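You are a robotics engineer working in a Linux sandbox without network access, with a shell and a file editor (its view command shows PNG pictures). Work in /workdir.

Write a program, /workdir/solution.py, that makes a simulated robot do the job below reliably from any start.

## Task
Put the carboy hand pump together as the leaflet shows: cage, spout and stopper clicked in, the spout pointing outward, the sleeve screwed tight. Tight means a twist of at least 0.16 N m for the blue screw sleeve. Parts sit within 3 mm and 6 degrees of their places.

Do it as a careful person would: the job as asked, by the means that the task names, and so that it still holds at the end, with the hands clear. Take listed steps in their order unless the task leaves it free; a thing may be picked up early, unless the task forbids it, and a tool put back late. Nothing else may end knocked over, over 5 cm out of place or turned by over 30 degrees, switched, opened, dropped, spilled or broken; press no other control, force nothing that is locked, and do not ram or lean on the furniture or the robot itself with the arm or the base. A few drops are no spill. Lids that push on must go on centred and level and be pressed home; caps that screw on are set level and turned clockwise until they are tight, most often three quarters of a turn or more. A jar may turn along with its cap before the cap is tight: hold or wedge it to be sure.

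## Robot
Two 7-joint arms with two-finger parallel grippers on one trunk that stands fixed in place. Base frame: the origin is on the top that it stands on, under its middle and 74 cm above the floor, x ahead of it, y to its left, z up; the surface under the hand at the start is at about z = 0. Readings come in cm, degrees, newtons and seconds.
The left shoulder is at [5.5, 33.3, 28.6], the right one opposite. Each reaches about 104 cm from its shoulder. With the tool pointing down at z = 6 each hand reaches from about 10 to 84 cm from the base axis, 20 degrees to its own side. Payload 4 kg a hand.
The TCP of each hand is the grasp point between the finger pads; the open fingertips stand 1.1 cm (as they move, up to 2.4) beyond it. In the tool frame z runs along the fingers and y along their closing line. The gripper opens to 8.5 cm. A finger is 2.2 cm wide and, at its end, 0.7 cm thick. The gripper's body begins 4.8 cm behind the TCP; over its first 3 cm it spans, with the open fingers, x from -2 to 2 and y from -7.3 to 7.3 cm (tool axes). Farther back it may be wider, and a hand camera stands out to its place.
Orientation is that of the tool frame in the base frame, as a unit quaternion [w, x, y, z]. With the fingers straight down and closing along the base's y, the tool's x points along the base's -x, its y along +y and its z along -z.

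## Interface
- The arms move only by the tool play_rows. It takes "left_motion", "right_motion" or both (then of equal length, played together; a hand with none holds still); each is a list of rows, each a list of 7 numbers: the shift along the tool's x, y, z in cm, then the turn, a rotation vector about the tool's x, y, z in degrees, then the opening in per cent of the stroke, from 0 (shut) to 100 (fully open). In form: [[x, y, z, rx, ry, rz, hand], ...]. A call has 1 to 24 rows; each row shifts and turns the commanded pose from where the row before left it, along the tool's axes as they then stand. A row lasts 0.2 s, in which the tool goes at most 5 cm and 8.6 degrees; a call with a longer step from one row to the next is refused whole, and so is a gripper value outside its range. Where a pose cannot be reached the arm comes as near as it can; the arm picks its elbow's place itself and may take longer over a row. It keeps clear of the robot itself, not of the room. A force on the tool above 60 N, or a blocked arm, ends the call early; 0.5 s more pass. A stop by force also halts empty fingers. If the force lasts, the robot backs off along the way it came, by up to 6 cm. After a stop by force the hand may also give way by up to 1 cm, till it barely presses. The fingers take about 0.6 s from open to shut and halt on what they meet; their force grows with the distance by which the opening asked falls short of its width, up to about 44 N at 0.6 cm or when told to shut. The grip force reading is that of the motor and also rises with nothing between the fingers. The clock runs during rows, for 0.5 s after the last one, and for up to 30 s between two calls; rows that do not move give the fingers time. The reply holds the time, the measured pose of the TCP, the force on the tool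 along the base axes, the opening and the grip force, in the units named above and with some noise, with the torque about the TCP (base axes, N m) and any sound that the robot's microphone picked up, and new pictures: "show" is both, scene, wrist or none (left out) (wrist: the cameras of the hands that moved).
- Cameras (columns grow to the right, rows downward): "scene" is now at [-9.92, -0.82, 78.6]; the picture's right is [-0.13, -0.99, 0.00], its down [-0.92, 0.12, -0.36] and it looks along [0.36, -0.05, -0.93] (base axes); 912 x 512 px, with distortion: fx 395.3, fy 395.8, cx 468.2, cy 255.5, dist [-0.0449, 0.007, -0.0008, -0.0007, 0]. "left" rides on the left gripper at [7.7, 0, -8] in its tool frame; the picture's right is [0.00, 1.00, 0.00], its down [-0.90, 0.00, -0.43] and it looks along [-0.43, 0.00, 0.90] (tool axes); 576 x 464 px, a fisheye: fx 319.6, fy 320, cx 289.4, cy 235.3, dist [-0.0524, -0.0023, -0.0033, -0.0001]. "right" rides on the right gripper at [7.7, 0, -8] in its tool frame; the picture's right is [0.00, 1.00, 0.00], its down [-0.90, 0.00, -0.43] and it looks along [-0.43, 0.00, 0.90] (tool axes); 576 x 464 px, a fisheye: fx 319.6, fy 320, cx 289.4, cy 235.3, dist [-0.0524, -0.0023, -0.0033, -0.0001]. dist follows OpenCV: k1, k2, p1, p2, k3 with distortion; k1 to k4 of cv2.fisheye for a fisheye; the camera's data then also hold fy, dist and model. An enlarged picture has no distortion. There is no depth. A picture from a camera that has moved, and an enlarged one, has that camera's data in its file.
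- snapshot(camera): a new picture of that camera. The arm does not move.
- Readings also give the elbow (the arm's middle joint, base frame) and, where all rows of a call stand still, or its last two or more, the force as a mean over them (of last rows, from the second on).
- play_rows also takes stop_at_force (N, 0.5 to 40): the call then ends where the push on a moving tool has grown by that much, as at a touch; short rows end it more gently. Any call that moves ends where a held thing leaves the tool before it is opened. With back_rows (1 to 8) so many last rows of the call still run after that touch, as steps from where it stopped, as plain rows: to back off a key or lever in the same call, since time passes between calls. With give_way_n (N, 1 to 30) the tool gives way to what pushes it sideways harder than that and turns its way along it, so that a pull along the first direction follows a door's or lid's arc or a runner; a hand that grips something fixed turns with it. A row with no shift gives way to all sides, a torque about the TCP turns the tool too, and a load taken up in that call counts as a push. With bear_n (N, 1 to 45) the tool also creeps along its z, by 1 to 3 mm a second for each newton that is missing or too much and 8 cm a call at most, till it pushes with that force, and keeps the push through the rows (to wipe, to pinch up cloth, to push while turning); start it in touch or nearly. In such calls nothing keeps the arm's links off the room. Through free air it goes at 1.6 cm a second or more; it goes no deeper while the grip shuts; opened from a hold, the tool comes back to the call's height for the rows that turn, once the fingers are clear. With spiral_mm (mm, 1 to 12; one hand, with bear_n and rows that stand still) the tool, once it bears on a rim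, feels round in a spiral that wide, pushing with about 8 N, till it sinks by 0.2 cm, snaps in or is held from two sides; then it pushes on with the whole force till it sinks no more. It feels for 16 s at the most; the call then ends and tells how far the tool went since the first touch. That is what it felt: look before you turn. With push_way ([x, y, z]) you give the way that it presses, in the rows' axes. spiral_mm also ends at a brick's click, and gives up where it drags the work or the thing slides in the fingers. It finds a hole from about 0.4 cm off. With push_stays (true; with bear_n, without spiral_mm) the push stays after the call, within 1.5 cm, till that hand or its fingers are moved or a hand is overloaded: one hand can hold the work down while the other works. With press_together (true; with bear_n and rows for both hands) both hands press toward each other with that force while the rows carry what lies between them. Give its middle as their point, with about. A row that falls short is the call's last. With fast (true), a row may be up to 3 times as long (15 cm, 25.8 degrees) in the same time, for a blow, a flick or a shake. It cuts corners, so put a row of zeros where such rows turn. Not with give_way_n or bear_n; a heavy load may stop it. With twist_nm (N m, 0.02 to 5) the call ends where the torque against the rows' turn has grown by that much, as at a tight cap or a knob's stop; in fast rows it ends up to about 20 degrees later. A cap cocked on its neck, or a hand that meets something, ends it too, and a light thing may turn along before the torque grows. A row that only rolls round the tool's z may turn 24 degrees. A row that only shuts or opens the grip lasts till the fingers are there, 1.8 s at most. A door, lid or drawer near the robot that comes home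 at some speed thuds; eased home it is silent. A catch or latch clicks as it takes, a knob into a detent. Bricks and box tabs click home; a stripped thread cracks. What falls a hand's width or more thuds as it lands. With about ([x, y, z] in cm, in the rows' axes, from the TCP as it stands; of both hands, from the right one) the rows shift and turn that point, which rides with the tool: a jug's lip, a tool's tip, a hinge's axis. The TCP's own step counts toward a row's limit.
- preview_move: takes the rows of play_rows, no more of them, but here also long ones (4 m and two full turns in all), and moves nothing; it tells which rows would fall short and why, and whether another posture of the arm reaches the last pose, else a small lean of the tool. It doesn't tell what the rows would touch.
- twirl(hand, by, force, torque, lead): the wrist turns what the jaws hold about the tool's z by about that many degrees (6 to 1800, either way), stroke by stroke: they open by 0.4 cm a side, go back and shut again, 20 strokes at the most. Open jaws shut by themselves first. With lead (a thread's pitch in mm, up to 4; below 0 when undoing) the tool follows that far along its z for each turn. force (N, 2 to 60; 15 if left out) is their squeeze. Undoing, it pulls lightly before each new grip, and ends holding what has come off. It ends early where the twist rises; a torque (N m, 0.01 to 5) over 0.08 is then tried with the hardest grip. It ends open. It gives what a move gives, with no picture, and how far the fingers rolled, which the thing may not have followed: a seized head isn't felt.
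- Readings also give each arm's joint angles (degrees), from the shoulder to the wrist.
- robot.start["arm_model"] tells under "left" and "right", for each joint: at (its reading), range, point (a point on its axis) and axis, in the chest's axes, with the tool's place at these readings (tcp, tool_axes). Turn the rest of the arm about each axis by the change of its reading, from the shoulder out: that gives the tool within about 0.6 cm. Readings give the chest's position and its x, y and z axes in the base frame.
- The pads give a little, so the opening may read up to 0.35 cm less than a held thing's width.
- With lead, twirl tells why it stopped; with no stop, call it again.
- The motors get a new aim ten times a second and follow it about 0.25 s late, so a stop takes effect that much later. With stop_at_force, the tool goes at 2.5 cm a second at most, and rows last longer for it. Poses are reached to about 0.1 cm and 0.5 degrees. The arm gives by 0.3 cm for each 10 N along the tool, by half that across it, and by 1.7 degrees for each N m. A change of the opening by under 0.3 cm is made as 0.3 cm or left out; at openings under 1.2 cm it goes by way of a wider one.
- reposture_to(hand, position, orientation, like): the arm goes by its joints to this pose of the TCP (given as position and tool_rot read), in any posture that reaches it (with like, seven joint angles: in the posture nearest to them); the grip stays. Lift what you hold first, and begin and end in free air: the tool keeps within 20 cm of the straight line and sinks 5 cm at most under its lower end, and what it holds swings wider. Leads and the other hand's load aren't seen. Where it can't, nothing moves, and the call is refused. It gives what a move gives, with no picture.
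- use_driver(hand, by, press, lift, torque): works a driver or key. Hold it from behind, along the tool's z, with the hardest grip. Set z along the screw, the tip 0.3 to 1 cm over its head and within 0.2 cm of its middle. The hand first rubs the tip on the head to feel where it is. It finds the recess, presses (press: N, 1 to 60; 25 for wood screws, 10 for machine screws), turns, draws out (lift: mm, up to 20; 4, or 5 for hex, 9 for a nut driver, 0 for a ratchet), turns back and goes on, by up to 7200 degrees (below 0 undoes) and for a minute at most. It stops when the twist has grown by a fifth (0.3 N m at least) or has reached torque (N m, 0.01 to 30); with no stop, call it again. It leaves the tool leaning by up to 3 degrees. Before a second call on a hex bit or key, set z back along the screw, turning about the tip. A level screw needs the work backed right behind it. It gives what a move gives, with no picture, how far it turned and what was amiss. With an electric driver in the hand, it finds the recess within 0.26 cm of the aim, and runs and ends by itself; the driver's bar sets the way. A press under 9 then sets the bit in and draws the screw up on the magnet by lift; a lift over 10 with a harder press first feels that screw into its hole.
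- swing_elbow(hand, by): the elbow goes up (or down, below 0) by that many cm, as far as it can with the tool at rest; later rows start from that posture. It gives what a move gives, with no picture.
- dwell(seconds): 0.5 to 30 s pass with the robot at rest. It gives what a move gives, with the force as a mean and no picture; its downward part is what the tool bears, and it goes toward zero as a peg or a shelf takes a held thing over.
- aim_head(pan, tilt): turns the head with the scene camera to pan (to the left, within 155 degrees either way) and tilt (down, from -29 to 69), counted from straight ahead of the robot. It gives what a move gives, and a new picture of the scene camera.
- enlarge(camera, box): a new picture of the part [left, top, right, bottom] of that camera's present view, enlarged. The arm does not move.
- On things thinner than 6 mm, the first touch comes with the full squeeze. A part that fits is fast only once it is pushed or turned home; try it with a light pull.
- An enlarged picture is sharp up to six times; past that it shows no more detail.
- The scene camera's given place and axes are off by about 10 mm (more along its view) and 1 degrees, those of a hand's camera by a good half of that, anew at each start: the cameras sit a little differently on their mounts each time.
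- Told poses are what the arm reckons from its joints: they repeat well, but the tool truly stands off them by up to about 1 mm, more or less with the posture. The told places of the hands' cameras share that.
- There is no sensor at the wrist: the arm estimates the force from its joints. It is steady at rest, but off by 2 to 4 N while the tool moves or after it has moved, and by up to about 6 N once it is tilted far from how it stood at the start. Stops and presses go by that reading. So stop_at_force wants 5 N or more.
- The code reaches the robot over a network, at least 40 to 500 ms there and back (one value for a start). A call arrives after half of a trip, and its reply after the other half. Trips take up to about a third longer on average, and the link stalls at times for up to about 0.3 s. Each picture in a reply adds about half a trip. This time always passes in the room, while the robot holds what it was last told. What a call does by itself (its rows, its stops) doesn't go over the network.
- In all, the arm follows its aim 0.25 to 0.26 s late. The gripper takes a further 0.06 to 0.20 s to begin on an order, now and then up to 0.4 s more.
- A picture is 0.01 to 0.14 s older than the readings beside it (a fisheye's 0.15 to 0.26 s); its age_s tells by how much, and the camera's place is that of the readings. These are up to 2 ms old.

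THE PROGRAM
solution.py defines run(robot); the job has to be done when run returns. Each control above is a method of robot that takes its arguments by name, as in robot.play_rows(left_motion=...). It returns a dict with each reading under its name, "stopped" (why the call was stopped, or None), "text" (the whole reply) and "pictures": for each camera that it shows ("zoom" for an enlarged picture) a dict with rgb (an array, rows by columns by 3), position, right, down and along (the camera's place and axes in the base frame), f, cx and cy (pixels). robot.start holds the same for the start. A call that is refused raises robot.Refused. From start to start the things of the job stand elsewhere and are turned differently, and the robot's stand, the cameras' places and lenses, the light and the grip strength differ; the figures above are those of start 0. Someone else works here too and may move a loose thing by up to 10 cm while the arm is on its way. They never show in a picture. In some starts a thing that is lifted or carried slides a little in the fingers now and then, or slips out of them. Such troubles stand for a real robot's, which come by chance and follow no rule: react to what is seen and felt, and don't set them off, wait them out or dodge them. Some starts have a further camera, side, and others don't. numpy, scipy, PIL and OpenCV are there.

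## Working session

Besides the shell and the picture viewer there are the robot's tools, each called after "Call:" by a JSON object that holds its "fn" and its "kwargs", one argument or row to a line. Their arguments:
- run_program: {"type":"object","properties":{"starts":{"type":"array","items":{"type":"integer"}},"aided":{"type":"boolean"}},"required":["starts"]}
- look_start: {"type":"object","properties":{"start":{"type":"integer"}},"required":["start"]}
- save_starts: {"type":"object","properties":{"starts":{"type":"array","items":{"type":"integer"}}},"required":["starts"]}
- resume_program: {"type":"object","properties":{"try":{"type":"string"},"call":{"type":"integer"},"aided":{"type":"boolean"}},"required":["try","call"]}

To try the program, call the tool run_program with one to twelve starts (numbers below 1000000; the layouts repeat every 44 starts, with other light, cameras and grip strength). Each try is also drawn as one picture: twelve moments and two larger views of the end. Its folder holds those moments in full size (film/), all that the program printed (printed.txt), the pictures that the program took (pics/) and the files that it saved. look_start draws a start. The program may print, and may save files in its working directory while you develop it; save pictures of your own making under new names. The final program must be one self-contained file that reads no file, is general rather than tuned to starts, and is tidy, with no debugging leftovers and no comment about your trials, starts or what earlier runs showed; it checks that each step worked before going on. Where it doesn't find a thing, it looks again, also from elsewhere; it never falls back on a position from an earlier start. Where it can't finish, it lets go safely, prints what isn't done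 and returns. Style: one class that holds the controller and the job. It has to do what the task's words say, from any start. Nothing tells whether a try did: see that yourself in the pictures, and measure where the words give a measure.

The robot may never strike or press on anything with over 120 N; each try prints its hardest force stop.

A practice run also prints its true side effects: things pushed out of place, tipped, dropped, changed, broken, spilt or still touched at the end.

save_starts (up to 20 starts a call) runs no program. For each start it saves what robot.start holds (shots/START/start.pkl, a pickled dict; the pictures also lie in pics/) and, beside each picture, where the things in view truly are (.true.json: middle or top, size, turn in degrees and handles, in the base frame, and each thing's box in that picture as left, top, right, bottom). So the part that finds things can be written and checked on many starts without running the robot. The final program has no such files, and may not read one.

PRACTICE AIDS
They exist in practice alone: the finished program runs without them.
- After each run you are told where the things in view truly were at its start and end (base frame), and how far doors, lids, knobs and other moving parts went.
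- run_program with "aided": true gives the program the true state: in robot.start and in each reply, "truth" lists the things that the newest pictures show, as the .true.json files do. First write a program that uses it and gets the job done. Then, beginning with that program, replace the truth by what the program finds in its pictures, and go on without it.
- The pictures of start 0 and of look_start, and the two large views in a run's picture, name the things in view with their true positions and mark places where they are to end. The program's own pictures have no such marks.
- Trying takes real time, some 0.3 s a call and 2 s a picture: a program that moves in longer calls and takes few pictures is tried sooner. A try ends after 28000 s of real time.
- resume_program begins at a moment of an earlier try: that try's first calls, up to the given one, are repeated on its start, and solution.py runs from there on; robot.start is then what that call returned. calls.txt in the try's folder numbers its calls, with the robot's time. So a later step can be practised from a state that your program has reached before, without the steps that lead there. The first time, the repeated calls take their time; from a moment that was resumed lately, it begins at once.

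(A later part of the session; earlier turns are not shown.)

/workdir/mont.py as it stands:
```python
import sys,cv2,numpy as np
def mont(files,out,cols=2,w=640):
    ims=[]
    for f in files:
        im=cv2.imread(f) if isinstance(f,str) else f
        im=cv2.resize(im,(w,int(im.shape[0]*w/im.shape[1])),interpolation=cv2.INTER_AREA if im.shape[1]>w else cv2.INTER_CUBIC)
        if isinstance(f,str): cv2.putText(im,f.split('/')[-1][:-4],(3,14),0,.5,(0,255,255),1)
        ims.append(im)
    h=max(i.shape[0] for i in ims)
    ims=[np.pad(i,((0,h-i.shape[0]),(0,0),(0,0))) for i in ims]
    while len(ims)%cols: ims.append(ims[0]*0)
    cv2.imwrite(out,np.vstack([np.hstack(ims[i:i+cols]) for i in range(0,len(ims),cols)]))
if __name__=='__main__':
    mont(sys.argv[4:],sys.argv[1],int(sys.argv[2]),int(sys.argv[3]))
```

Call:
{"fn": "run_program", "kwargs": {
  "starts": [0,1,2,5,7,8,10,13],
  "aided": true
}}

```text
start 0: the program ran to its end; ended at 54 s after 35 calls; force stops 0; side effects: none; picture: runs/015_start0/film.png
truly, at the start (base frame, cm): hand pump body middle [19.0, 7.8, 3.7], turned -25.0 degrees; red mushroom valve middle [29.6, 32.5, 1.4], turned -9.0 degrees; pale blue bellows middle [17.7, 27.6, 2.7], turned 82.0 degrees; white push top middle [16.1, -15.3, 2.3], turned 162.0 degrees; white valve cage middle [24.2, 21.7, 1.7], turned -35.0 degrees; blue screw sleeve middle [26.5, -15.3, 3.1], turned -169.0 degrees; white spout middle [25.4, -23.4, 4.6], turned -2.0 degrees; red vent stopper middle [31.9, -25.2, 1.2], turned 130.0 degrees; hand pump leaflet middle [49.1, 3.1, 13.3], turned -89.0 degrees; spout parts tray middle [24.3, -18.5, 2.5], turned -92.0 degrees; valve parts tray middle [25.2, 28.2, 0.7], turned -89.0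 degrees
truly, at the end (base frame, cm): hand pump body middle [19.0, 7.8, 3.7], turned -25.0 degrees; red mushroom valve middle [29.6, 32.5, 1.4], turned -9.0 degrees; pale blue bellows middle [17.7, 27.6, 2.7], turned 82.0 degrees; white push top middle [16.1, -15.3, 2.3], turned 162.0 degrees; white valve cage middle [24.2, 21.7, 1.7], turned -35.0 degrees; blue screw sleeve middle [26.5, -15.3, 3.1], turned -169.0 degrees; white spout middle [25.4, -23.4, 4.6], turned -2.0 degrees; red vent stopper middle [31.9, -25.2, 1.2], turned 130.0 degrees; hand pump leaflet middle [49.1, 3.1, 13.3], turned -89.0 degrees; valve parts tray middle [25.2, 28.2, 0.7], turned -89.0 degrees; spout parts tray middle [24.3, -18.5, 2.5], turned -92.0 degrees
{'stopped': None, 'text': 'every row is in reach', 'every row is in reach': '', 'truth': [{'name': 'hand pump body', 'centre': [19.0, 7.8, 3.7], 'size': [12.2, 6.8, 7.3], 'yaw': -25.0, 'tilt': 0, 'foot_top_z': [0.0, 7.3]}, {'name': 'red mushroom valve', 'centre': [29.6, 32.5, 1.4], 'size': [1.9, 1.9, 2.0], 'yaw': -9.0, 'tilt': 0, 'foot_top_z': [0.4, 2.4]}, {'name': 'pale blue bellows', 'centre': [17.7, 27.6, 2.7], 'size': [4.5, 4.5, 4.6], 'yaw': 82.0, 'tilt': 0, 'foot_top_z': [0.4, 5.0]}, {'name': 'white push top', 'centre': [16.1, -15.3, 2.3], 'size': [4.9, 4.9, 3.7], 'yaw': 162.0, 'tilt': 0, 'foot_top_z': [0.4, 4.1]}, {'name': 'white valve cage', 'centre': [24.2, 21.7, 1.7], 'size': [3.0, 3.0, 2.6], 'yaw': -35.0, 'tilt': 0, 'foot_top_z': [0.4, 3.0]}, {'name': 'blue screw sleeve', 'centre': [26.5, -15.3, 3.1], 'size': [6.0, 6.0, 5.3], 'yaw': -169.0, 'tilt': 0, 'foot_top_z': [0.4, 5.7]}, {'name': 'white spout', 'centre': [25.4, -23.4, 4.6], 'size': [8.1, 1.8, 8.1], 'yaw': -2.0, 'tilt': 1, 'foot_top_z': [0.5, 8.8]}, {'name': 'red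 vent stopper', 'centre': [31.9, -25.2, 1.2], 'size': [1.6, 1.6, 2.0], 'yaw': 130.0, 'tilt': 90, 'foot_top_z': [0.4, 2.0]}, {'name': 'hand pump leaflet', 'centre': [49.1, 3.1, 13.3], 'size': [42.0, 19.3, 26.5], 'yaw': -89.0, 'tilt': 0, 'foot_top_z': [0.0, 26.5]}, {'name': 'spout parts tray', 'centre': [24.3, -18.5, 2.5], 'size': [18.0, 24.0, 5.0], 'yaw': -92.0, 'tilt': 0, 'foot_top_z': [0.0, 5.1]}, {'name': 'valve parts tray', 'centre': [25.2, 28.2, 0.7], 'size': [18.0, 24.0, 1.3], 'yaw': -89.0, 'tilt': 0, 'foot_top_z': [0.0, 1.3]}], 'pictures': {}}
short left [18.2 12.6 14. ] [18.36 10.42 13.55] [1.4, 9.2, -63.2, 145.0, 26.0, 18.1, -42.6]

start 1: the program ran to its end; ended at 43 s after 35 calls; force stops 0; side effects: none; picture: runs/015_start1/film.png
truly, at the start (base frame, cm): hand pump body middle [29.2, -6.9, 3.7], turned -37.0 degrees; red mushroom valve middle [27.8, 19.8, 1.4], turned 105.0 degrees; pale blue bellows middle [21.3, 10.9, 2.7], turned 36.0 degrees; white push top middle [22.2, -26.6, 2.3], turned 89.0 degrees; white valve cage middle [30.4, 10.0, 1.7], turned 71.0 degrees; blue screw sleeve middle [38.0, -25.4, 3.1], turned 179.0 degrees; white spout middle [31.0, -35.7, 4.6], turned -2.0 degrees; red vent stopper middle [30.2, -25.5, 1.2], turned -106.0 degrees; hand pump leaflet middle [54.5, -7.7, 13.3], turned -92.0 degrees; spout parts tray middle [29.9, -30.9, 2.5], turned -92.0 degrees; carboy pump middle [93.0, 26.0, 26.7], slid to -0.0 (shut 0.0, open 3.0)
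truly, at the end (base frame, cm): hand pump body middle [29.2, -6.9, 3.7], turned -37.0 degrees; red mushroom valve middle [27.8, 19.8, 1.4], turned 105.0 degrees; pale blue bellows middle [21.3, 10.9, 2.7], turned 36.0 degrees; white push top middle [22.2, -26.6, 2.3], turned 89.0 degrees; white valve cage middle [30.4, 10.0, 1.7], turned 71.0 degrees; blue screw sleeve middle [38.0, -25.4, 3.1], turned 179.0 degrees; white spout middle [31.0, -35.7, 4.6], turned -2.0 degrees; red vent stopper middle [30.2, -25.5, 1.2], turned -106.0 degrees; hand pump leaflet middle [54.5, -7.7, 13.3], turned -92.0 degrees; valve parts tray middle [22.6, 13.7, 0.7], turned -84.0 degrees; spout parts tray middle [29.9, -30.9, 2.5], turned -92.0 degrees
truly, parts that move: carboy pump slides from 0 (shut) to 30 (open) mm: -0 at the start, -0 to -0 on the way, -0 at the end
{'stopped': None, 'text': 'every row is in reach', 'every row is in reach': '', 'truth': [{'name': 'hand pump body', 'centre': [29.2, -6.9, 3.7], 'size': [12.2, 6.8, 7.3], 'yaw': -37.0, 'tilt': 0, 'foot_top_z': [0.0, 7.3]}, {'name': 'red mushroom valve', 'centre': [27.8, 19.8, 1.4], 'size': [1.9, 1.9, 2.0], 'yaw': 105.0, 'tilt': 0, 'foot_top_z': [0.4, 2.4]}, {'name': 'pale blue bellows', 'centre': [21.3, 10.9, 2.7], 'size': [4.5, 4.5, 4.6], 'yaw': 36.0, 'tilt': 0, 'foot_top_z': [0.4, 5.0]}, {'name': 'white push top', 'centre': [22.2, -26.6, 2.3], 'size': [4.9, 4.9, 3.7], 'yaw': 89.0, 'tilt': 0, 'foot_top_z': [0.4, 4.1]}, {'name': 'white valve cage', 'centre': [30.4, 10.0, 1.7], 'size': [3.0, 3.0, 2.6], 'yaw': 71.0, 'tilt': 0, 'foot_top_z': [0.4, 3.0]}, {'name': 'blue screw sleeve', 'centre': [38.0, -25.4, 3.1], 'size': [6.0, 6.0, 5.3], 'yaw': 179.0, 'tilt': 0, 'foot_top_z': [0.4, 5.7]}, {'name': 'white spout', 'centre':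 [31.0, -35.7, 4.6], 'size': [8.1, 1.8, 8.1], 'yaw': -2.0, 'tilt': 1, 'foot_top_z': [0.5, 8.8]}, {'name': 'red vent stopper', 'centre': [30.2, -25.5, 1.2], 'size': [1.6, 1.6, 2.0], 'yaw': -106.0, 'tilt': 90, 'foot_top_z': [0.4, 2.0]}, {'name': 'hand pump leaflet', 'centre': [54.5, -7.7, 13.3], 'size': [42.0, 19.3, 26.5], 'yaw': -92.0, 'tilt': 0, 'foot_top_z': [0.0, 26.5]}, {'name': 'valve parts tray', 'centre': [22.6, 13.7, 0.7], 'size': [18.0, 24.0, 1.3], 'yaw': -84.0, 'tilt': 0, 'foot_top_z': [0.0, 1.3]}, {'name': 'spout parts tray', 'centre': [29.9, -30.9, 2.5], 'size': [18.0, 24.0, 5.0], 'yaw': -92.0, 'tilt': 0, 'foot_top_z': [0.0, 5.1]}], 'pictures': {}}

start 2: the program ran to its end; ended at 51 s after 35 calls; force stops 0; side effects: none; picture: runs/015_start2/film.png
truly, at the start (base frame, cm): hand pump body middle [29.5, -3.5, 3.7], turned 151.0 degrees; red mushroom valve middle [31.3, 14.3, 1.4], turned -67.0 degrees; pale blue bellows middle [31.6, 22.6, 2.7], turned 124.0 degrees; white push top middle [21.9, -26.0, 2.3], turned -78.0 degrees; white valve cage middle [21.6, 18.8, 1.7], turned -68.0 degrees; blue screw sleeve middle [32.9, -26.5, 3.1], turned -74.0 degrees; white spout middle [31.2, -33.1, 4.6], turned 12.0 degrees; red vent stopper middle [22.1, -34.9, 1.6], turned -78.0 degrees; hand pump leaflet middle [54.3, -8.1, 13.3], turned -88.0 degrees; valve parts tray middle [27.8, 17.7, 0.7], turned -88.0 degrees; spout parts tray middle [29.0, -28.6, 2.5], turned -78.0 degrees
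truly, at the end (base frame, cm): hand pump body middle [29.5, -3.5, 3.7], turned 151.0 degrees; red mushroom valve middle [31.3, 14.3, 1.4], turned -67.0 degrees; pale blue bellows middle [31.6, 22.6, 2.7], turned 124.0 degrees; white push top middle [21.9, -26.0, 2.3], turned -78.0 degrees; white valve cage middle [21.6, 18.8, 1.7], turned -68.0 degrees; blue screw sleeve middle [32.9, -26.5, 3.1], turned -74.0 degrees; white spout middle [31.2, -33.1, 4.6], turned 12.0 degrees; red vent stopper middle [22.1, -34.9, 1.6], turned -78.0 degrees; hand pump leaflet middle [54.3, -8.1, 13.3], turned -88.0 degrees; valve parts tray middle [27.8, 17.7, 0.7], turned -88.0 degrees; spout parts tray middle [29.0, -28.6, 2.5], turned -78.0 degrees
{'stopped': None, 'text': 'every row is in reach', 'every row is in reach': '', 'truth': [{'name': 'hand pump body', 'centre': [29.5, -3.5, 3.7], 'size': [12.2, 6.8, 7.3], 'yaw': 151.0, 'tilt': 0, 'foot_top_z': [0.0, 7.3]}, {'name': 'red mushroom valve', 'centre': [31.3, 14.3, 1.4], 'size': [1.9, 1.9, 2.0], 'yaw': -67.0, 'tilt': 0, 'foot_top_z': [0.4, 2.4]}, {'name': 'pale blue bellows', 'centre': [31.6, 22.6, 2.7], 'size': [4.5, 4.5, 4.6], 'yaw': 124.0, 'tilt': 0, 'foot_top_z': [0.4, 5.0]}, {'name': 'white push top', 'centre': [21.9, -26.0, 2.3], 'size': [4.9, 4.9, 3.7], 'yaw': -78.0, 'tilt': 0, 'foot_top_z': [0.4, 4.1]}, {'name': 'white valve cage', 'centre': [21.6, 18.8, 1.7], 'size': [3.0, 3.0, 2.6], 'yaw': -68.0, 'tilt': 0, 'foot_top_z': [0.4, 3.0]}, {'name': 'blue screw sleeve', 'centre': [32.9, -26.5, 3.1], 'size': [6.0, 6.0, 5.3], 'yaw': -74.0, 'tilt': 0, 'foot_top_z': [0.4, 5.7]}, {'name': 'white spout', 'centre': [31.2, -33.1, 4.6], 'size': [8.1, 1.8, 8.1], 'yaw': 12.0, 'tilt': 1, 'foot_top_z': [0.5, 8.8]}, {'name': 'red vent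 stopper', 'centre': [22.1, -34.9, 1.6], 'size': [1.6, 1.6, 2.0], 'yaw': -78.0, 'tilt': 0, 'foot_top_z': [0.6, 2.6]}, {'name': 'hand pump leaflet', 'centre': [54.3, -8.1, 13.3], 'size': [42.0, 19.3, 26.5], 'yaw': -88.0, 'tilt': 0, 'foot_top_z': [0.0, 26.5]}, {'name': 'valve parts tray', 'centre': [27.8, 17.7, 0.7], 'size': [18.0, 24.0, 1.3], 'yaw': -88.0, 'tilt': 0, 'foot_top_z': [0.0, 1.3]}, {'name': 'spout parts tray', 'centre': [29.0, -28.6, 2.5], 'size': [18.0, 24.0, 5.0], 'yaw': -78.0, 'tilt': 0, 'foot_top_z': [0.0, 5.1]}], 'pictures': {}}

start 5: the program ran to its end; ended at 44 s after 35 calls; force stops 0; side effects: none; picture: runs/015_start5/film.png
truly, at the start (base frame, cm): hand pump body middle [24.0, -16.7, 3.7], turned 13.0 degrees; red mushroom valve middle [23.4, 11.9, 1.4], turned 20.0 degrees; pale blue bellows middle [29.0, 5.9, 2.7], turned -13.0 degrees; white push top middle [22.2, -33.5, 2.3], turned -84.0 degrees; white valve cage middle [24.5, 17.6, 1.7], turned -161.0 degrees; blue screw sleeve middle [35.2, -32.3, 3.1], turned -84.0 degrees; white spout middle [30.9, -41.4, 4.6], turned 6.0 degrees; red vent stopper middle [28.1, -35.1, 1.2], turned -25.0 degrees; hand pump leaflet middle [54.5, -2.4, 13.3], turned -92.0 degrees; spout parts tray middle [29.1, -36.7, 2.5], turned -84.0 degrees
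truly, at the end (base frame, cm): hand pump body middle [24.0, -16.7, 3.7], turned 13.0 degrees; red mushroom valve middle [23.4, 11.9, 1.4], turned 20.0 degrees; pale blue bellows middle [29.0, 5.9, 2.7], turned -13.0 degrees; white push top middle [22.2, -33.5, 2.3], turned -84.0 degrees; white valve cage middle [24.5, 17.6, 1.7], turned -161.0 degrees; blue screw sleeve middle [35.2, -32.3, 3.1], turned -84.0 degrees; white spout middle [30.9, -41.4, 4.6], turned 6.0 degrees; red vent stopper middle [28.1, -35.1, 1.2], turned -25.0 degrees; spout parts tray middle [29.1, -36.7, 2.5], turned -84.0 degrees; hand pump leaflet middle [54.5, -2.4, 13.3], turned -92.0 degrees; valve parts tray middle [22.9, 11.3, 0.7], turned -83.0 degrees
{'stopped': None, 'text': 'every row is in reach', 'every row is in reach': '', 'truth': [{'name': 'hand pump body', 'centre': [24.0, -16.7, 3.7], 'size': [12.2, 6.8, 7.3], 'yaw': 13.0, 'tilt': 0, 'foot_top_z': [0.0, 7.3]}, {'name': 'red mushroom valve', 'centre': [23.4, 11.9, 1.4], 'size': [1.9, 1.9, 2.0], 'yaw': 20.0, 'tilt': 0, 'foot_top_z': [0.4, 2.4]}, {'name': 'pale blue bellows', 'centre': [29.0, 5.9, 2.7], 'size': [4.5, 4.5, 4.6], 'yaw': -13.0, 'tilt': 0, 'foot_top_z': [0.4, 5.0]}, {'name': 'white push top', 'centre': [22.2, -33.5, 2.3], 'size': [4.9, 4.9, 3.7], 'yaw': -84.0, 'tilt': 0, 'foot_top_z': [0.4, 4.1]}, {'name': 'white valve cage', 'centre': [24.5, 17.6, 1.7], 'size': [3.0, 3.0, 2.6], 'yaw': -161.0, 'tilt': 0, 'foot_top_z': [0.4, 3.0]}, {'name': 'blue screw sleeve', 'centre': [35.2, -32.3, 3.1], 'size': [6.0, 6.0, 5.3], 'yaw': -84.0, 'tilt': 0, 'foot_top_z': [0.4, 5.7]}, {'name': 'white spout', 'centre': [30.9, -41.4, 4.6], 'size': [8.1, 1.8, 8.1], 'yaw': 6.0, 'tilt': 1, 'foot_top_z': [0.5, 8.8]}, {'name': 'red vent stopper',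 'centre': [28.1, -35.1, 1.2], 'size': [1.6, 1.6, 2.0], 'yaw': -25.0, 'tilt': 90, 'foot_top_z': [0.4, 2.0]}, {'name': 'valve parts tray', 'centre': [22.9, 11.3, 0.7], 'size': [18.0, 24.0, 1.3], 'yaw': -83.0, 'tilt': 0, 'foot_top_z': [0.0, 1.3]}, {'name': 'hand pump leaflet', 'centre': [54.5, -2.4, 13.3], 'size': [42.0, 19.3, 26.5], 'yaw': -92.0, 'tilt': 0, 'foot_top_z': [0.0, 26.5]}, {'name': 'spout parts tray', 'centre': [29.1, -36.7, 2.5], 'size': [18.0, 24.0, 5.0], 'yaw': -84.0, 'tilt': 0, 'foot_top_z': [0.0, 5.1]}], 'pictures': {}}
short left [ 23.6 -16.8  34. ] [ 23.67 -15.99  30.63] [53.0, 29.6, -26.6, 70.4, 10.3, 79.0, 60.8]
short right [ 23.6 -16.8  13. ] [ 23.54 -16.92  16.53] [84.7, 82.9, 141.5, 135.0, -44.0, 117.5, -175.4]
short right [ 23.6 -16.8  13. ] [ 23.54 -16.92  16.54] [84.7, 82.9, 141.5, 135.0, -44.0, 117.5, -175.4]
short right [ 23.2 -21.4  14. ] [ 23.4  -18.54  15.66] [76.5, 75.8, 138.6, 141.7, -42.8, 113.9, -175.1]

start 7: the program ran to its end; ended at 42 s after 35 calls; force stops 0; side effects: none; picture: runs/015_start7/film.png
truly, at the start (base frame, cm): hand pump body middle [46.4, -4.2, 3.7], turned -56.0 degrees; red mushroom valve middle [26.7, -8.3, 1.4], turned 160.0 degrees; pale blue bellows middle [29.0, -2.3, 2.7], turned -5.0 degrees; white push top middle [66.2, -2.7, 2.3], turned -91.0 degrees; white valve cage middle [21.9, 8.1, 1.7], turned -37.0 degrees; blue screw sleeve middle [64.3, 7.6, 3.1], turned 144.0 degrees; white spout middle [73.8, -0.8, 4.6], turned 83.0 degrees; red vent stopper middle [71.4, -7.1, 1.2], turned -77.0 degrees; hand pump leaflet middle [44.9, 23.6, 13.3], turned 0.0 degrees; valve parts tray middle [27.0, -0.6, 0.7], turned -4.0 degrees; spout parts tray middle [68.9, -1.5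, 2.5], turned -6.0 degrees
truly, at the end (base frame, cm): hand pump body middle [46.4, -4.2, 3.7], turned -56.0 degrees; red mushroom valve middle [26.7, -8.3, 1.4], turned 160.0 degrees; pale blue bellows middle [29.0, -2.3, 2.7], turned -5.0 degrees; white push top middle [66.2, -2.7, 2.3], turned -91.0 degrees; white valve cage middle [21.9, 8.1, 1.7], turned -37.0 degrees; blue screw sleeve middle [64.3, 7.6, 3.1], turned 144.0 degrees; white spout middle [73.8, -0.8, 4.6], turned 83.0 degrees; red vent stopper middle [71.4, -7.1, 1.2], turned -77.0 degrees; hand pump leaflet middle [44.9, 23.6, 13.3], turned 0.0 degrees; valve parts tray middle [27.0, -0.6, 0.7], turned -4.0 degrees; spout parts tray middle [68.9, -1.5, 2.5], turned -6.0 degrees; carboy pump middle [14.0, 63.0, 26.7], slid to -0.0 (shut 0.0, open 3.0)
truly, parts that move: carboy pump slides from 0 (shut) to 30 (open) mm: -0 at the start, -0 to -0 on the way, -0 at the end
{'stopped': None, 'text': 'every row is in reach', 'every row is in reach': '', 'truth': [{'name': 'hand pump body', 'centre': [46.4, -4.2, 3.7], 'size': [12.2, 6.8, 7.3], 'yaw': -56.0, 'tilt': 0, 'foot_top_z': [0.0, 7.3]}, {'name': 'red mushroom valve', 'centre': [26.7, -8.3, 1.4], 'size': [1.9, 1.9, 2.0], 'yaw': 160.0, 'tilt': 0, 'foot_top_z': [0.4, 2.4]}, {'name': 'pale blue bellows', 'centre': [29.0, -2.3, 2.7], 'size': [4.5, 4.5, 4.6], 'yaw': -5.0, 'tilt': 0, 'foot_top_z': [0.4, 5.0]}, {'name': 'white push top', 'centre': [66.2, -2.7, 2.3], 'size': [4.9, 4.9, 3.7], 'yaw': -91.0, 'tilt': 0, 'foot_top_z': [0.4, 4.1]}, {'name': 'white valve cage', 'centre': [21.9, 8.1, 1.7], 'size': [3.0, 3.0, 2.6], 'yaw': -37.0, 'tilt': 0, 'foot_top_z': [0.4, 3.0]}, {'name': 'blue screw sleeve', 'centre': [64.3, 7.6, 3.1], 'size': [6.0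, 6.0, 5.3], 'yaw': 144.0, 'tilt': 0, 'foot_top_z': [0.4, 5.7]}, {'name': 'white spout', 'centre': [73.8, -0.8, 4.6], 'size': [8.1, 1.8, 8.1], 'yaw': 83.0, 'tilt': 1, 'foot_top_z': [0.5, 8.8]}, {'name': 'red vent stopper', 'centre': [71.4, -7.1, 1.2], 'size': [1.6, 1.6, 2.0], 'yaw': -77.0, 'tilt': 90, 'foot_top_z': [0.2, 2.1]}, {'name': 'hand pump leaflet', 'centre': [44.9, 23.6, 13.3], 'size': [42.0, 19.3, 26.5], 'yaw': 0.0, 'tilt': 0, 'foot_top_z': [0.0, 26.5]}, {'name': 'valve parts tray', 'centre': [27.0, -0.6, 0.7], 'size': [18.0, 24.0, 1.3], 'yaw': -4.0, 'tilt': 0, 'foot_top_z': [0.0, 1.3]}], 'pictures': {}}
STOP stopped in row 11 (left hand): the arm was blocked (forearm on something outside); the commanded pose is now the measured one
short left [33 40 40] [36.63 30.57 38.92] [-68.1, 23.0, -102.2, 91.1, 23.0, 93.7, 117.1]

start 8: the program ran to its end; ended at 42 s after 35 calls; force stops 0; side effects: none; picture: runs/015_start8/film.png
truly, at the start (base frame, cm): hand pump body middle [27.3, -10.3, 3.7], turned -79.0 degrees; red mushroom valve middle [35.5, 14.0, 1.4], turned 32.0 degrees; pale blue bellows middle [29.9, 8.2, 2.7], turned -43.0 degrees; white push top middle [21.8, -30.8, 2.3], turned 38.0 degrees; white valve cage middle [21.7, 17.0, 1.7], turned 176.0 degrees; blue screw sleeve middle [35.1, -34.4, 3.1], turned 92.0 degrees; white spout middle [31.3, -41.7, 4.6], turned -3.0 degrees; red vent stopper middle [29.0, -36.9, 1.2], turned 108.0 degrees; hand pump leaflet middle [54.8, -10.8, 13.3], turned -92.0 degrees; valve parts tray middle [30.3, 10.5, 0.7], turned -90.0 degrees; spout parts tray middle [30.4, -36.9, 2.5], turned -93.0 degrees; carboy pump middle [93.0, 21.0, 26.7], slid to -0.0 (shut 0.0, open 3.0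)
truly, at the end (base frame, cm): hand pump body middle [27.3, -10.3, 3.7], turned -79.0 degrees; red mushroom valve middle [35.5, 14.0, 1.4], turned 32.0 degrees; pale blue bellows middle [29.9, 8.2, 2.7], turned -43.0 degrees; white push top middle [21.8, -30.8, 2.3], turned 38.0 degrees; white valve cage middle [21.7, 17.0, 1.7], turned 176.0 degrees; blue screw sleeve middle [35.1, -34.4, 3.1], turned 92.0 degrees; white spout middle [31.3, -41.7, 4.6], turned -3.0 degrees; red vent stopper middle [29.0, -36.9, 1.2], turned 108.0 degrees; hand pump leaflet middle [54.8, -10.8, 13.3], turned -92.0 degrees; valve parts tray middle [30.3, 10.5, 0.7], turned -90.0 degrees; spout parts tray middle [30.4, -36.9, 2.5], turned -93.0 degrees
truly, parts that move: carboy pump slides from 0 (shut) to 30 (open) mm: -0 at the start, -0 to -0 on the way, -0 at the end
{'stopped': None, 'text': 'every row is in reach', 'every row is in reach': '', 'truth': [{'name': 'hand pump body', 'centre': [27.3, -10.3, 3.7], 'size': [12.2, 6.8, 7.3], 'yaw': -79.0, 'tilt': 0, 'foot_top_z': [0.0, 7.3]}, {'name': 'red mushroom valve', 'centre': [35.5, 14.0, 1.4], 'size': [1.9, 1.9, 2.0], 'yaw': 32.0, 'tilt': 0, 'foot_top_z': [0.4, 2.4]}, {'name': 'pale blue bellows', 'centre': [29.9, 8.2, 2.7], 'size': [4.5, 4.5, 4.6], 'yaw': -43.0, 'tilt': 0, 'foot_top_z': [0.4, 5.0]}, {'name': 'white push top', 'centre': [21.8, -30.8, 2.3], 'size': [4.9, 4.9, 3.7], 'yaw': 38.0, 'tilt': 0, 'foot_top_z': [0.4, 4.1]}, {'name': 'white valve cage', 'centre': [21.7, 17.0, 1.7], 'size': [3.0, 3.0, 2.6], 'yaw': 176.0, 'tilt': 0, 'foot_top_z': [0.4, 3.0]}, {'name': 'blue screw sleeve', 'centre': [35.1, -34.4, 3.1], 'size': [6.0, 6.0, 5.3], 'yaw': 92.0, 'tilt': 0, 'foot_top_z': [0.4, 5.7]}, {'name': 'white spout',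 'centre': [31.3, -41.7, 4.6], 'size': [8.1, 1.8, 8.1], 'yaw': -3.0, 'tilt': 1, 'foot_top_z': [0.5, 8.8]}, {'name': 'red vent stopper', 'centre': [29.0, -36.9, 1.2], 'size': [1.6, 1.6, 2.0], 'yaw': 108.0, 'tilt': 90, 'foot_top_z': [0.4, 2.0]}, {'name': 'hand pump leaflet', 'centre': [54.8, -10.8, 13.3], 'size': [42.0, 19.3, 26.5], 'yaw': -92.0, 'tilt': 0, 'foot_top_z': [0.0, 26.5]}, {'name': 'valve parts tray', 'centre': [30.3, 10.5, 0.7], 'size': [18.0, 24.0, 1.3], 'yaw': -90.0, 'tilt': 0, 'foot_top_z': [0.0, 1.3]}, {'name': 'spout parts tray', 'centre': [30.4, -36.9, 2.5], 'size': [18.0, 24.0, 5.0], 'yaw': -93.0, 'tilt': 0, 'foot_top_z': [0.0, 5.1]}], 'pictures': {}}
short right [27.2 -9.9 13. ] [27.3  -9.94 19.25] [92.2, 78.9, 131.6, 121.0, -55.8, 117.5, -175.3]
short right [27.2 -9.9 13. ] [ 27.17 -10.06  19.15] [92.3, 79.0, 131.8, 121.4, -55.6, 117.4, -175.5]
short right [ 26.8 -14.5  14. ] [ 27.17 -10.17  19.06] [92.0, 78.9, 131.8, 122.0, -55.7, 117.3, -175.4]
short right [27.2 -9.9 34. ] [ 27.17 -10.27  23.99] [93.3, 72.1, 133.9, 116.3, -51.0, 117.5, -175.3]

start 10: the program ran to its end; ended at 40 s after 35 calls; force stops 0; side effects: none; picture: runs/015_start10/film.png
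truly, at the start (base frame, cm): hand pump body middle [28.3, -8.2, 3.7], turned 143.0 degrees; red mushroom valve middle [27.5, 22.0, 1.4], turned -28.0 degrees; pale blue bellows middle [26.9, 13.0, 2.7], turned 21.0 degrees; white push top middle [23.1, -31.0, 2.3], turned -87.0 degrees; white valve cage middle [34.7, 18.0, 1.7], turned -111.0 degrees; blue screw sleeve middle [32.9, -26.9, 3.1], turned -73.0 degrees; white spout middle [30.4, -36.7, 4.6], turned 17.0 degrees; red vent stopper middle [28.4, -29.7, 1.2], turned -144.0 degrees; spout parts tray middle [27.8, -32.4, 2.5], turned -73.0 degrees; hand pump leaflet middle [54.9, -3.5, 13.3], turned -93.0 degrees; valve parts tray middle [27.3, 15.8, 0.7], turned -94.0 degrees
truly, at the end (base frame, cm): hand pump body middle [28.3, -8.2, 3.7], turned 143.0 degrees; red mushroom valve middle [27.5, 22.0, 1.4], turned -28.0 degrees; pale blue bellows middle [26.9, 13.0, 2.7], turned 21.0 degrees; white push top middle [23.1, -31.0, 2.3], turned -87.0 degrees; white valve cage middle [34.7, 18.0, 1.7], turned -111.0 degrees; blue screw sleeve middle [32.9, -26.9, 3.1], turned -73.0 degrees; white spout middle [30.4, -36.7, 4.6], turned 17.0 degrees; red vent stopper middle [28.4, -29.7, 1.2], turned -144.0 degrees; hand pump leaflet middle [54.9, -3.5, 13.3], turned -93.0 degrees; spout parts tray middle [27.8, -32.4, 2.5], turned -73.0 degrees; valve parts tray middle [27.3, 15.8, 0.7], turned -94.0 degrees
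{'stopped': None, 'text': 'every row is in reach', 'every row is in reach': '', 'truth': [{'name': 'hand pump body', 'centre': [28.3, -8.2, 3.7], 'size': [12.2, 6.8, 7.3], 'yaw': 143.0, 'tilt': 0, 'foot_top_z': [0.0, 7.3]}, {'name': 'red mushroom valve', 'centre': [27.5, 22.0, 1.4], 'size': [1.9, 1.9, 2.0], 'yaw': -28.0, 'tilt': 0, 'foot_top_z': [0.4, 2.4]}, {'name': 'pale blue bellows', 'centre': [26.9, 13.0, 2.7], 'size': [4.5, 4.5, 4.6], 'yaw': 21.0, 'tilt': 0, 'foot_top_z': [0.4, 5.0]}, {'name': 'white push top', 'centre': [23.1, -31.0, 2.3], 'size': [4.9, 4.9, 3.7], 'yaw': -87.0, 'tilt': 0, 'foot_top_z': [0.4, 4.1]}, {'name': 'white valve cage', 'centre': [34.7, 18.0, 1.7], 'size': [3.0, 3.0, 2.6], 'yaw': -111.0, 'tilt': 0, 'foot_top_z': [0.4, 3.0]}, {'name': 'blue screw sleeve', 'centre': [32.9, -26.9, 3.1], 'size': [6.0, 6.0, 5.3], 'yaw': -73.0, 'tilt': 0, 'foot_top_z': [0.4, 5.7]}, {'name': 'white spout', 'centre': [30.4, -36.7, 4.6], 'size': [8.1, 1.8, 8.1], 'yaw': 17.0, 'tilt': 1, 'foot_top_z': [0.5, 8.8]}, {'name': 'red vent stopper', 'centre': [28.4, -29.7, 1.2], 'size': [1.6, 1.6, 2.0], 'yaw': -144.0, 'tilt': 90, 'foot_top_z': [0.4, 2.0]}, {'name': 'valve parts tray', 'centre': [27.3, 15.8, 0.7], 'size': [18.0, 24.0, 1.3], 'yaw': -94.0, 'tilt': 0, 'foot_top_z': [0.0, 1.3]}, {'name': 'hand pump leaflet', 'centre': [54.9, -3.5, 13.3], 'size': [42.0, 19.3, 26.5], 'yaw': -93.0, 'tilt': 0, 'foot_top_z': [0.0, 26.5]}, {'name': 'spout parts tray', 'centre': [27.8, -32.4, 2.5], 'size': [18.0, 24.0, 5.0], 'yaw': -73.0, 'tilt': 0, 'foot_top_z': [0.0, 5.1]}], 'pictures': {}}

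start 13: the program ran to its end; ended at 42 s after 35 calls; force stops 0; side effects: none; picture: runs/015_start13/film.png
truly, at the start (base frame, cm): hand pump body middle [27.9, -7.2, 3.7], turned 157.0 degrees; red mushroom valve middle [29.8, 21.3, 1.4], turned 78.0 degrees; pale blue bellows middle [38.7, 10.3, 2.7], turned 162.0 degrees; white push top middle [22.3, -25.8, 2.3], turned -81.0 degrees; white valve cage middle [21.1, 19.0, 1.7], turned 101.0 degrees; blue screw sleeve middle [34.2, -28.2, 3.1], turned -108.0 degrees; white spout middle [26.6, -34.8, 4.6], turned -18.0 degrees; red vent stopper middle [29.8, -23.4, 1.2], turned -54.0 degrees; valve parts tray middle [30.0, 16.0, 0.7], turned -90.0 degrees; hand pump leaflet middle [53.9, -8.5, 13.3], turned -90.0 degrees; spout parts tray middle [26.9, -29.8, 2.5], turned -108.0 degrees
truly, at the end (base frame, cm): hand pump body middle [27.9, -7.2, 3.7], turned 157.0 degrees; red mushroom valve middle [29.8, 21.3, 1.4], turned 78.0 degrees; pale blue bellows middle [38.7, 10.3, 2.7], turned 162.0 degrees; white push top middle [22.3, -25.8, 2.3], turned -81.0 degrees; white valve cage middle [21.1, 19.0, 1.7], turned 101.0 degrees; blue screw sleeve middle [34.2, -28.2, 3.1], turned -108.0 degrees; white spout middle [26.6, -34.8, 4.6], turned -18.0 degrees; red vent stopper middle [29.8, -23.4, 1.2], turned -54.0 degrees; hand pump leaflet middle [53.9, -8.5, 13.3], turned -90.0 degrees; spout parts tray middle [26.9, -29.8, 2.5], turned -108.0 degrees; valve parts tray middle [30.0, 16.0, 0.7], turned -90.0 degrees
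{'stopped': None, 'text': 'every row is in reach', 'every row is in reach': '', 'truth': [{'name': 'hand pump body', 'centre': [27.9, -7.2, 3.7], 'size': [12.2, 6.8, 7.3], 'yaw': 157.0, 'tilt': 0, 'foot_top_z': [0.0, 7.3]}, {'name': 'red mushroom valve', 'centre': [29.8, 21.3, 1.4], 'size': [1.9, 1.9, 2.0], 'yaw': 78.0, 'tilt': 0, 'foot_top_z': [0.4, 2.4]}, {'name': 'pale blue bellows', 'centre': [38.7, 10.3, 2.7], 'size': [4.5, 4.5, 4.6], 'yaw': 162.0, 'tilt': 0, 'foot_top_z': [0.4, 5.0]}, {'name': 'white push top', 'centre': [22.3, -25.8, 2.3], 'size': [4.9, 4.9, 3.7], 'yaw': -81.0, 'tilt': 0, 'foot_top_z': [0.4, 4.1]}, {'name': 'white valve cage', 'centre': [21.1, 19.0, 1.7], 'size': [3.0, 3.0, 2.6], 'yaw': 101.0, 'tilt': 0, 'foot_top_z': [0.4, 3.0]}, {'name': 'blue screw sleeve', 'centre': [34.2, -28.2, 3.1], 'size': [6.0, 6.0, 5.3], 'yaw': -108.0, 'tilt': 0, 'foot_top_z': [0.4, 5.7]}, {'name': 'white spout', 'centre': [26.6, -34.8, 4.6], 'size': [8.1, 1.8, 8.1], 'yaw': -18.0, 'tilt': 1, 'foot_top_z': [0.5, 8.8]}, {'name': 'red vent stopper', 'centre': [29.8, -23.4, 1.2], 'size': [1.6, 1.6, 2.0], 'yaw': -54.0, 'tilt': 90, 'foot_top_z': [0.4, 2.0]}, {'name': 'hand pump leaflet', 'centre': [53.9, -8.5, 13.3], 'size': [42.0, 19.3, 26.5], 'yaw': -90.0, 'tilt': 0, 'foot_top_z': [0.0, 26.5]}, {'name': 'valve parts tray', 'centre': [30.0, 16.0, 0.7], 'size': [18.0, 24.0, 1.3], 'yaw': -90.0, 'tilt': 0, 'foot_top_z': [0.0, 1.3]}, {'name': 'spout parts tray', 'centre': [26.9, -29.8, 2.5], 'size': [18.0, 24.0, 5.0], 'yaw': -108.0, 'tilt': 0, 'foot_top_z': [0.0, 5.1]}], 'pictures': {}}
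```

```bash
cd /workdir; df -h . | tail -1; python3 - <<'E'
import pickle,glob,cv2
from mont import mont
ims=[]
for f in sorted(glob.glob('runs/*/log.pkl'))[-8:]:
    print(f)
    ims+=[t[2]['rgb'][...,::-1].copy() for t in pickle.load(open(f,'rb')) if t[0]=='survey']
mont(ims,'m.png',4,480)
E
```

```text
/dev/vda        252G  1.9G   80G   3% /
runs/015_start0/log.pkl
runs/015_start1/log.pkl
runs/015_start10/log.pkl
runs/015_start13/log.pkl
runs/015_start2/log.pkl
runs/015_start5/log.pkl
runs/015_start7/log.pkl
runs/015_start8/log.pkl
```

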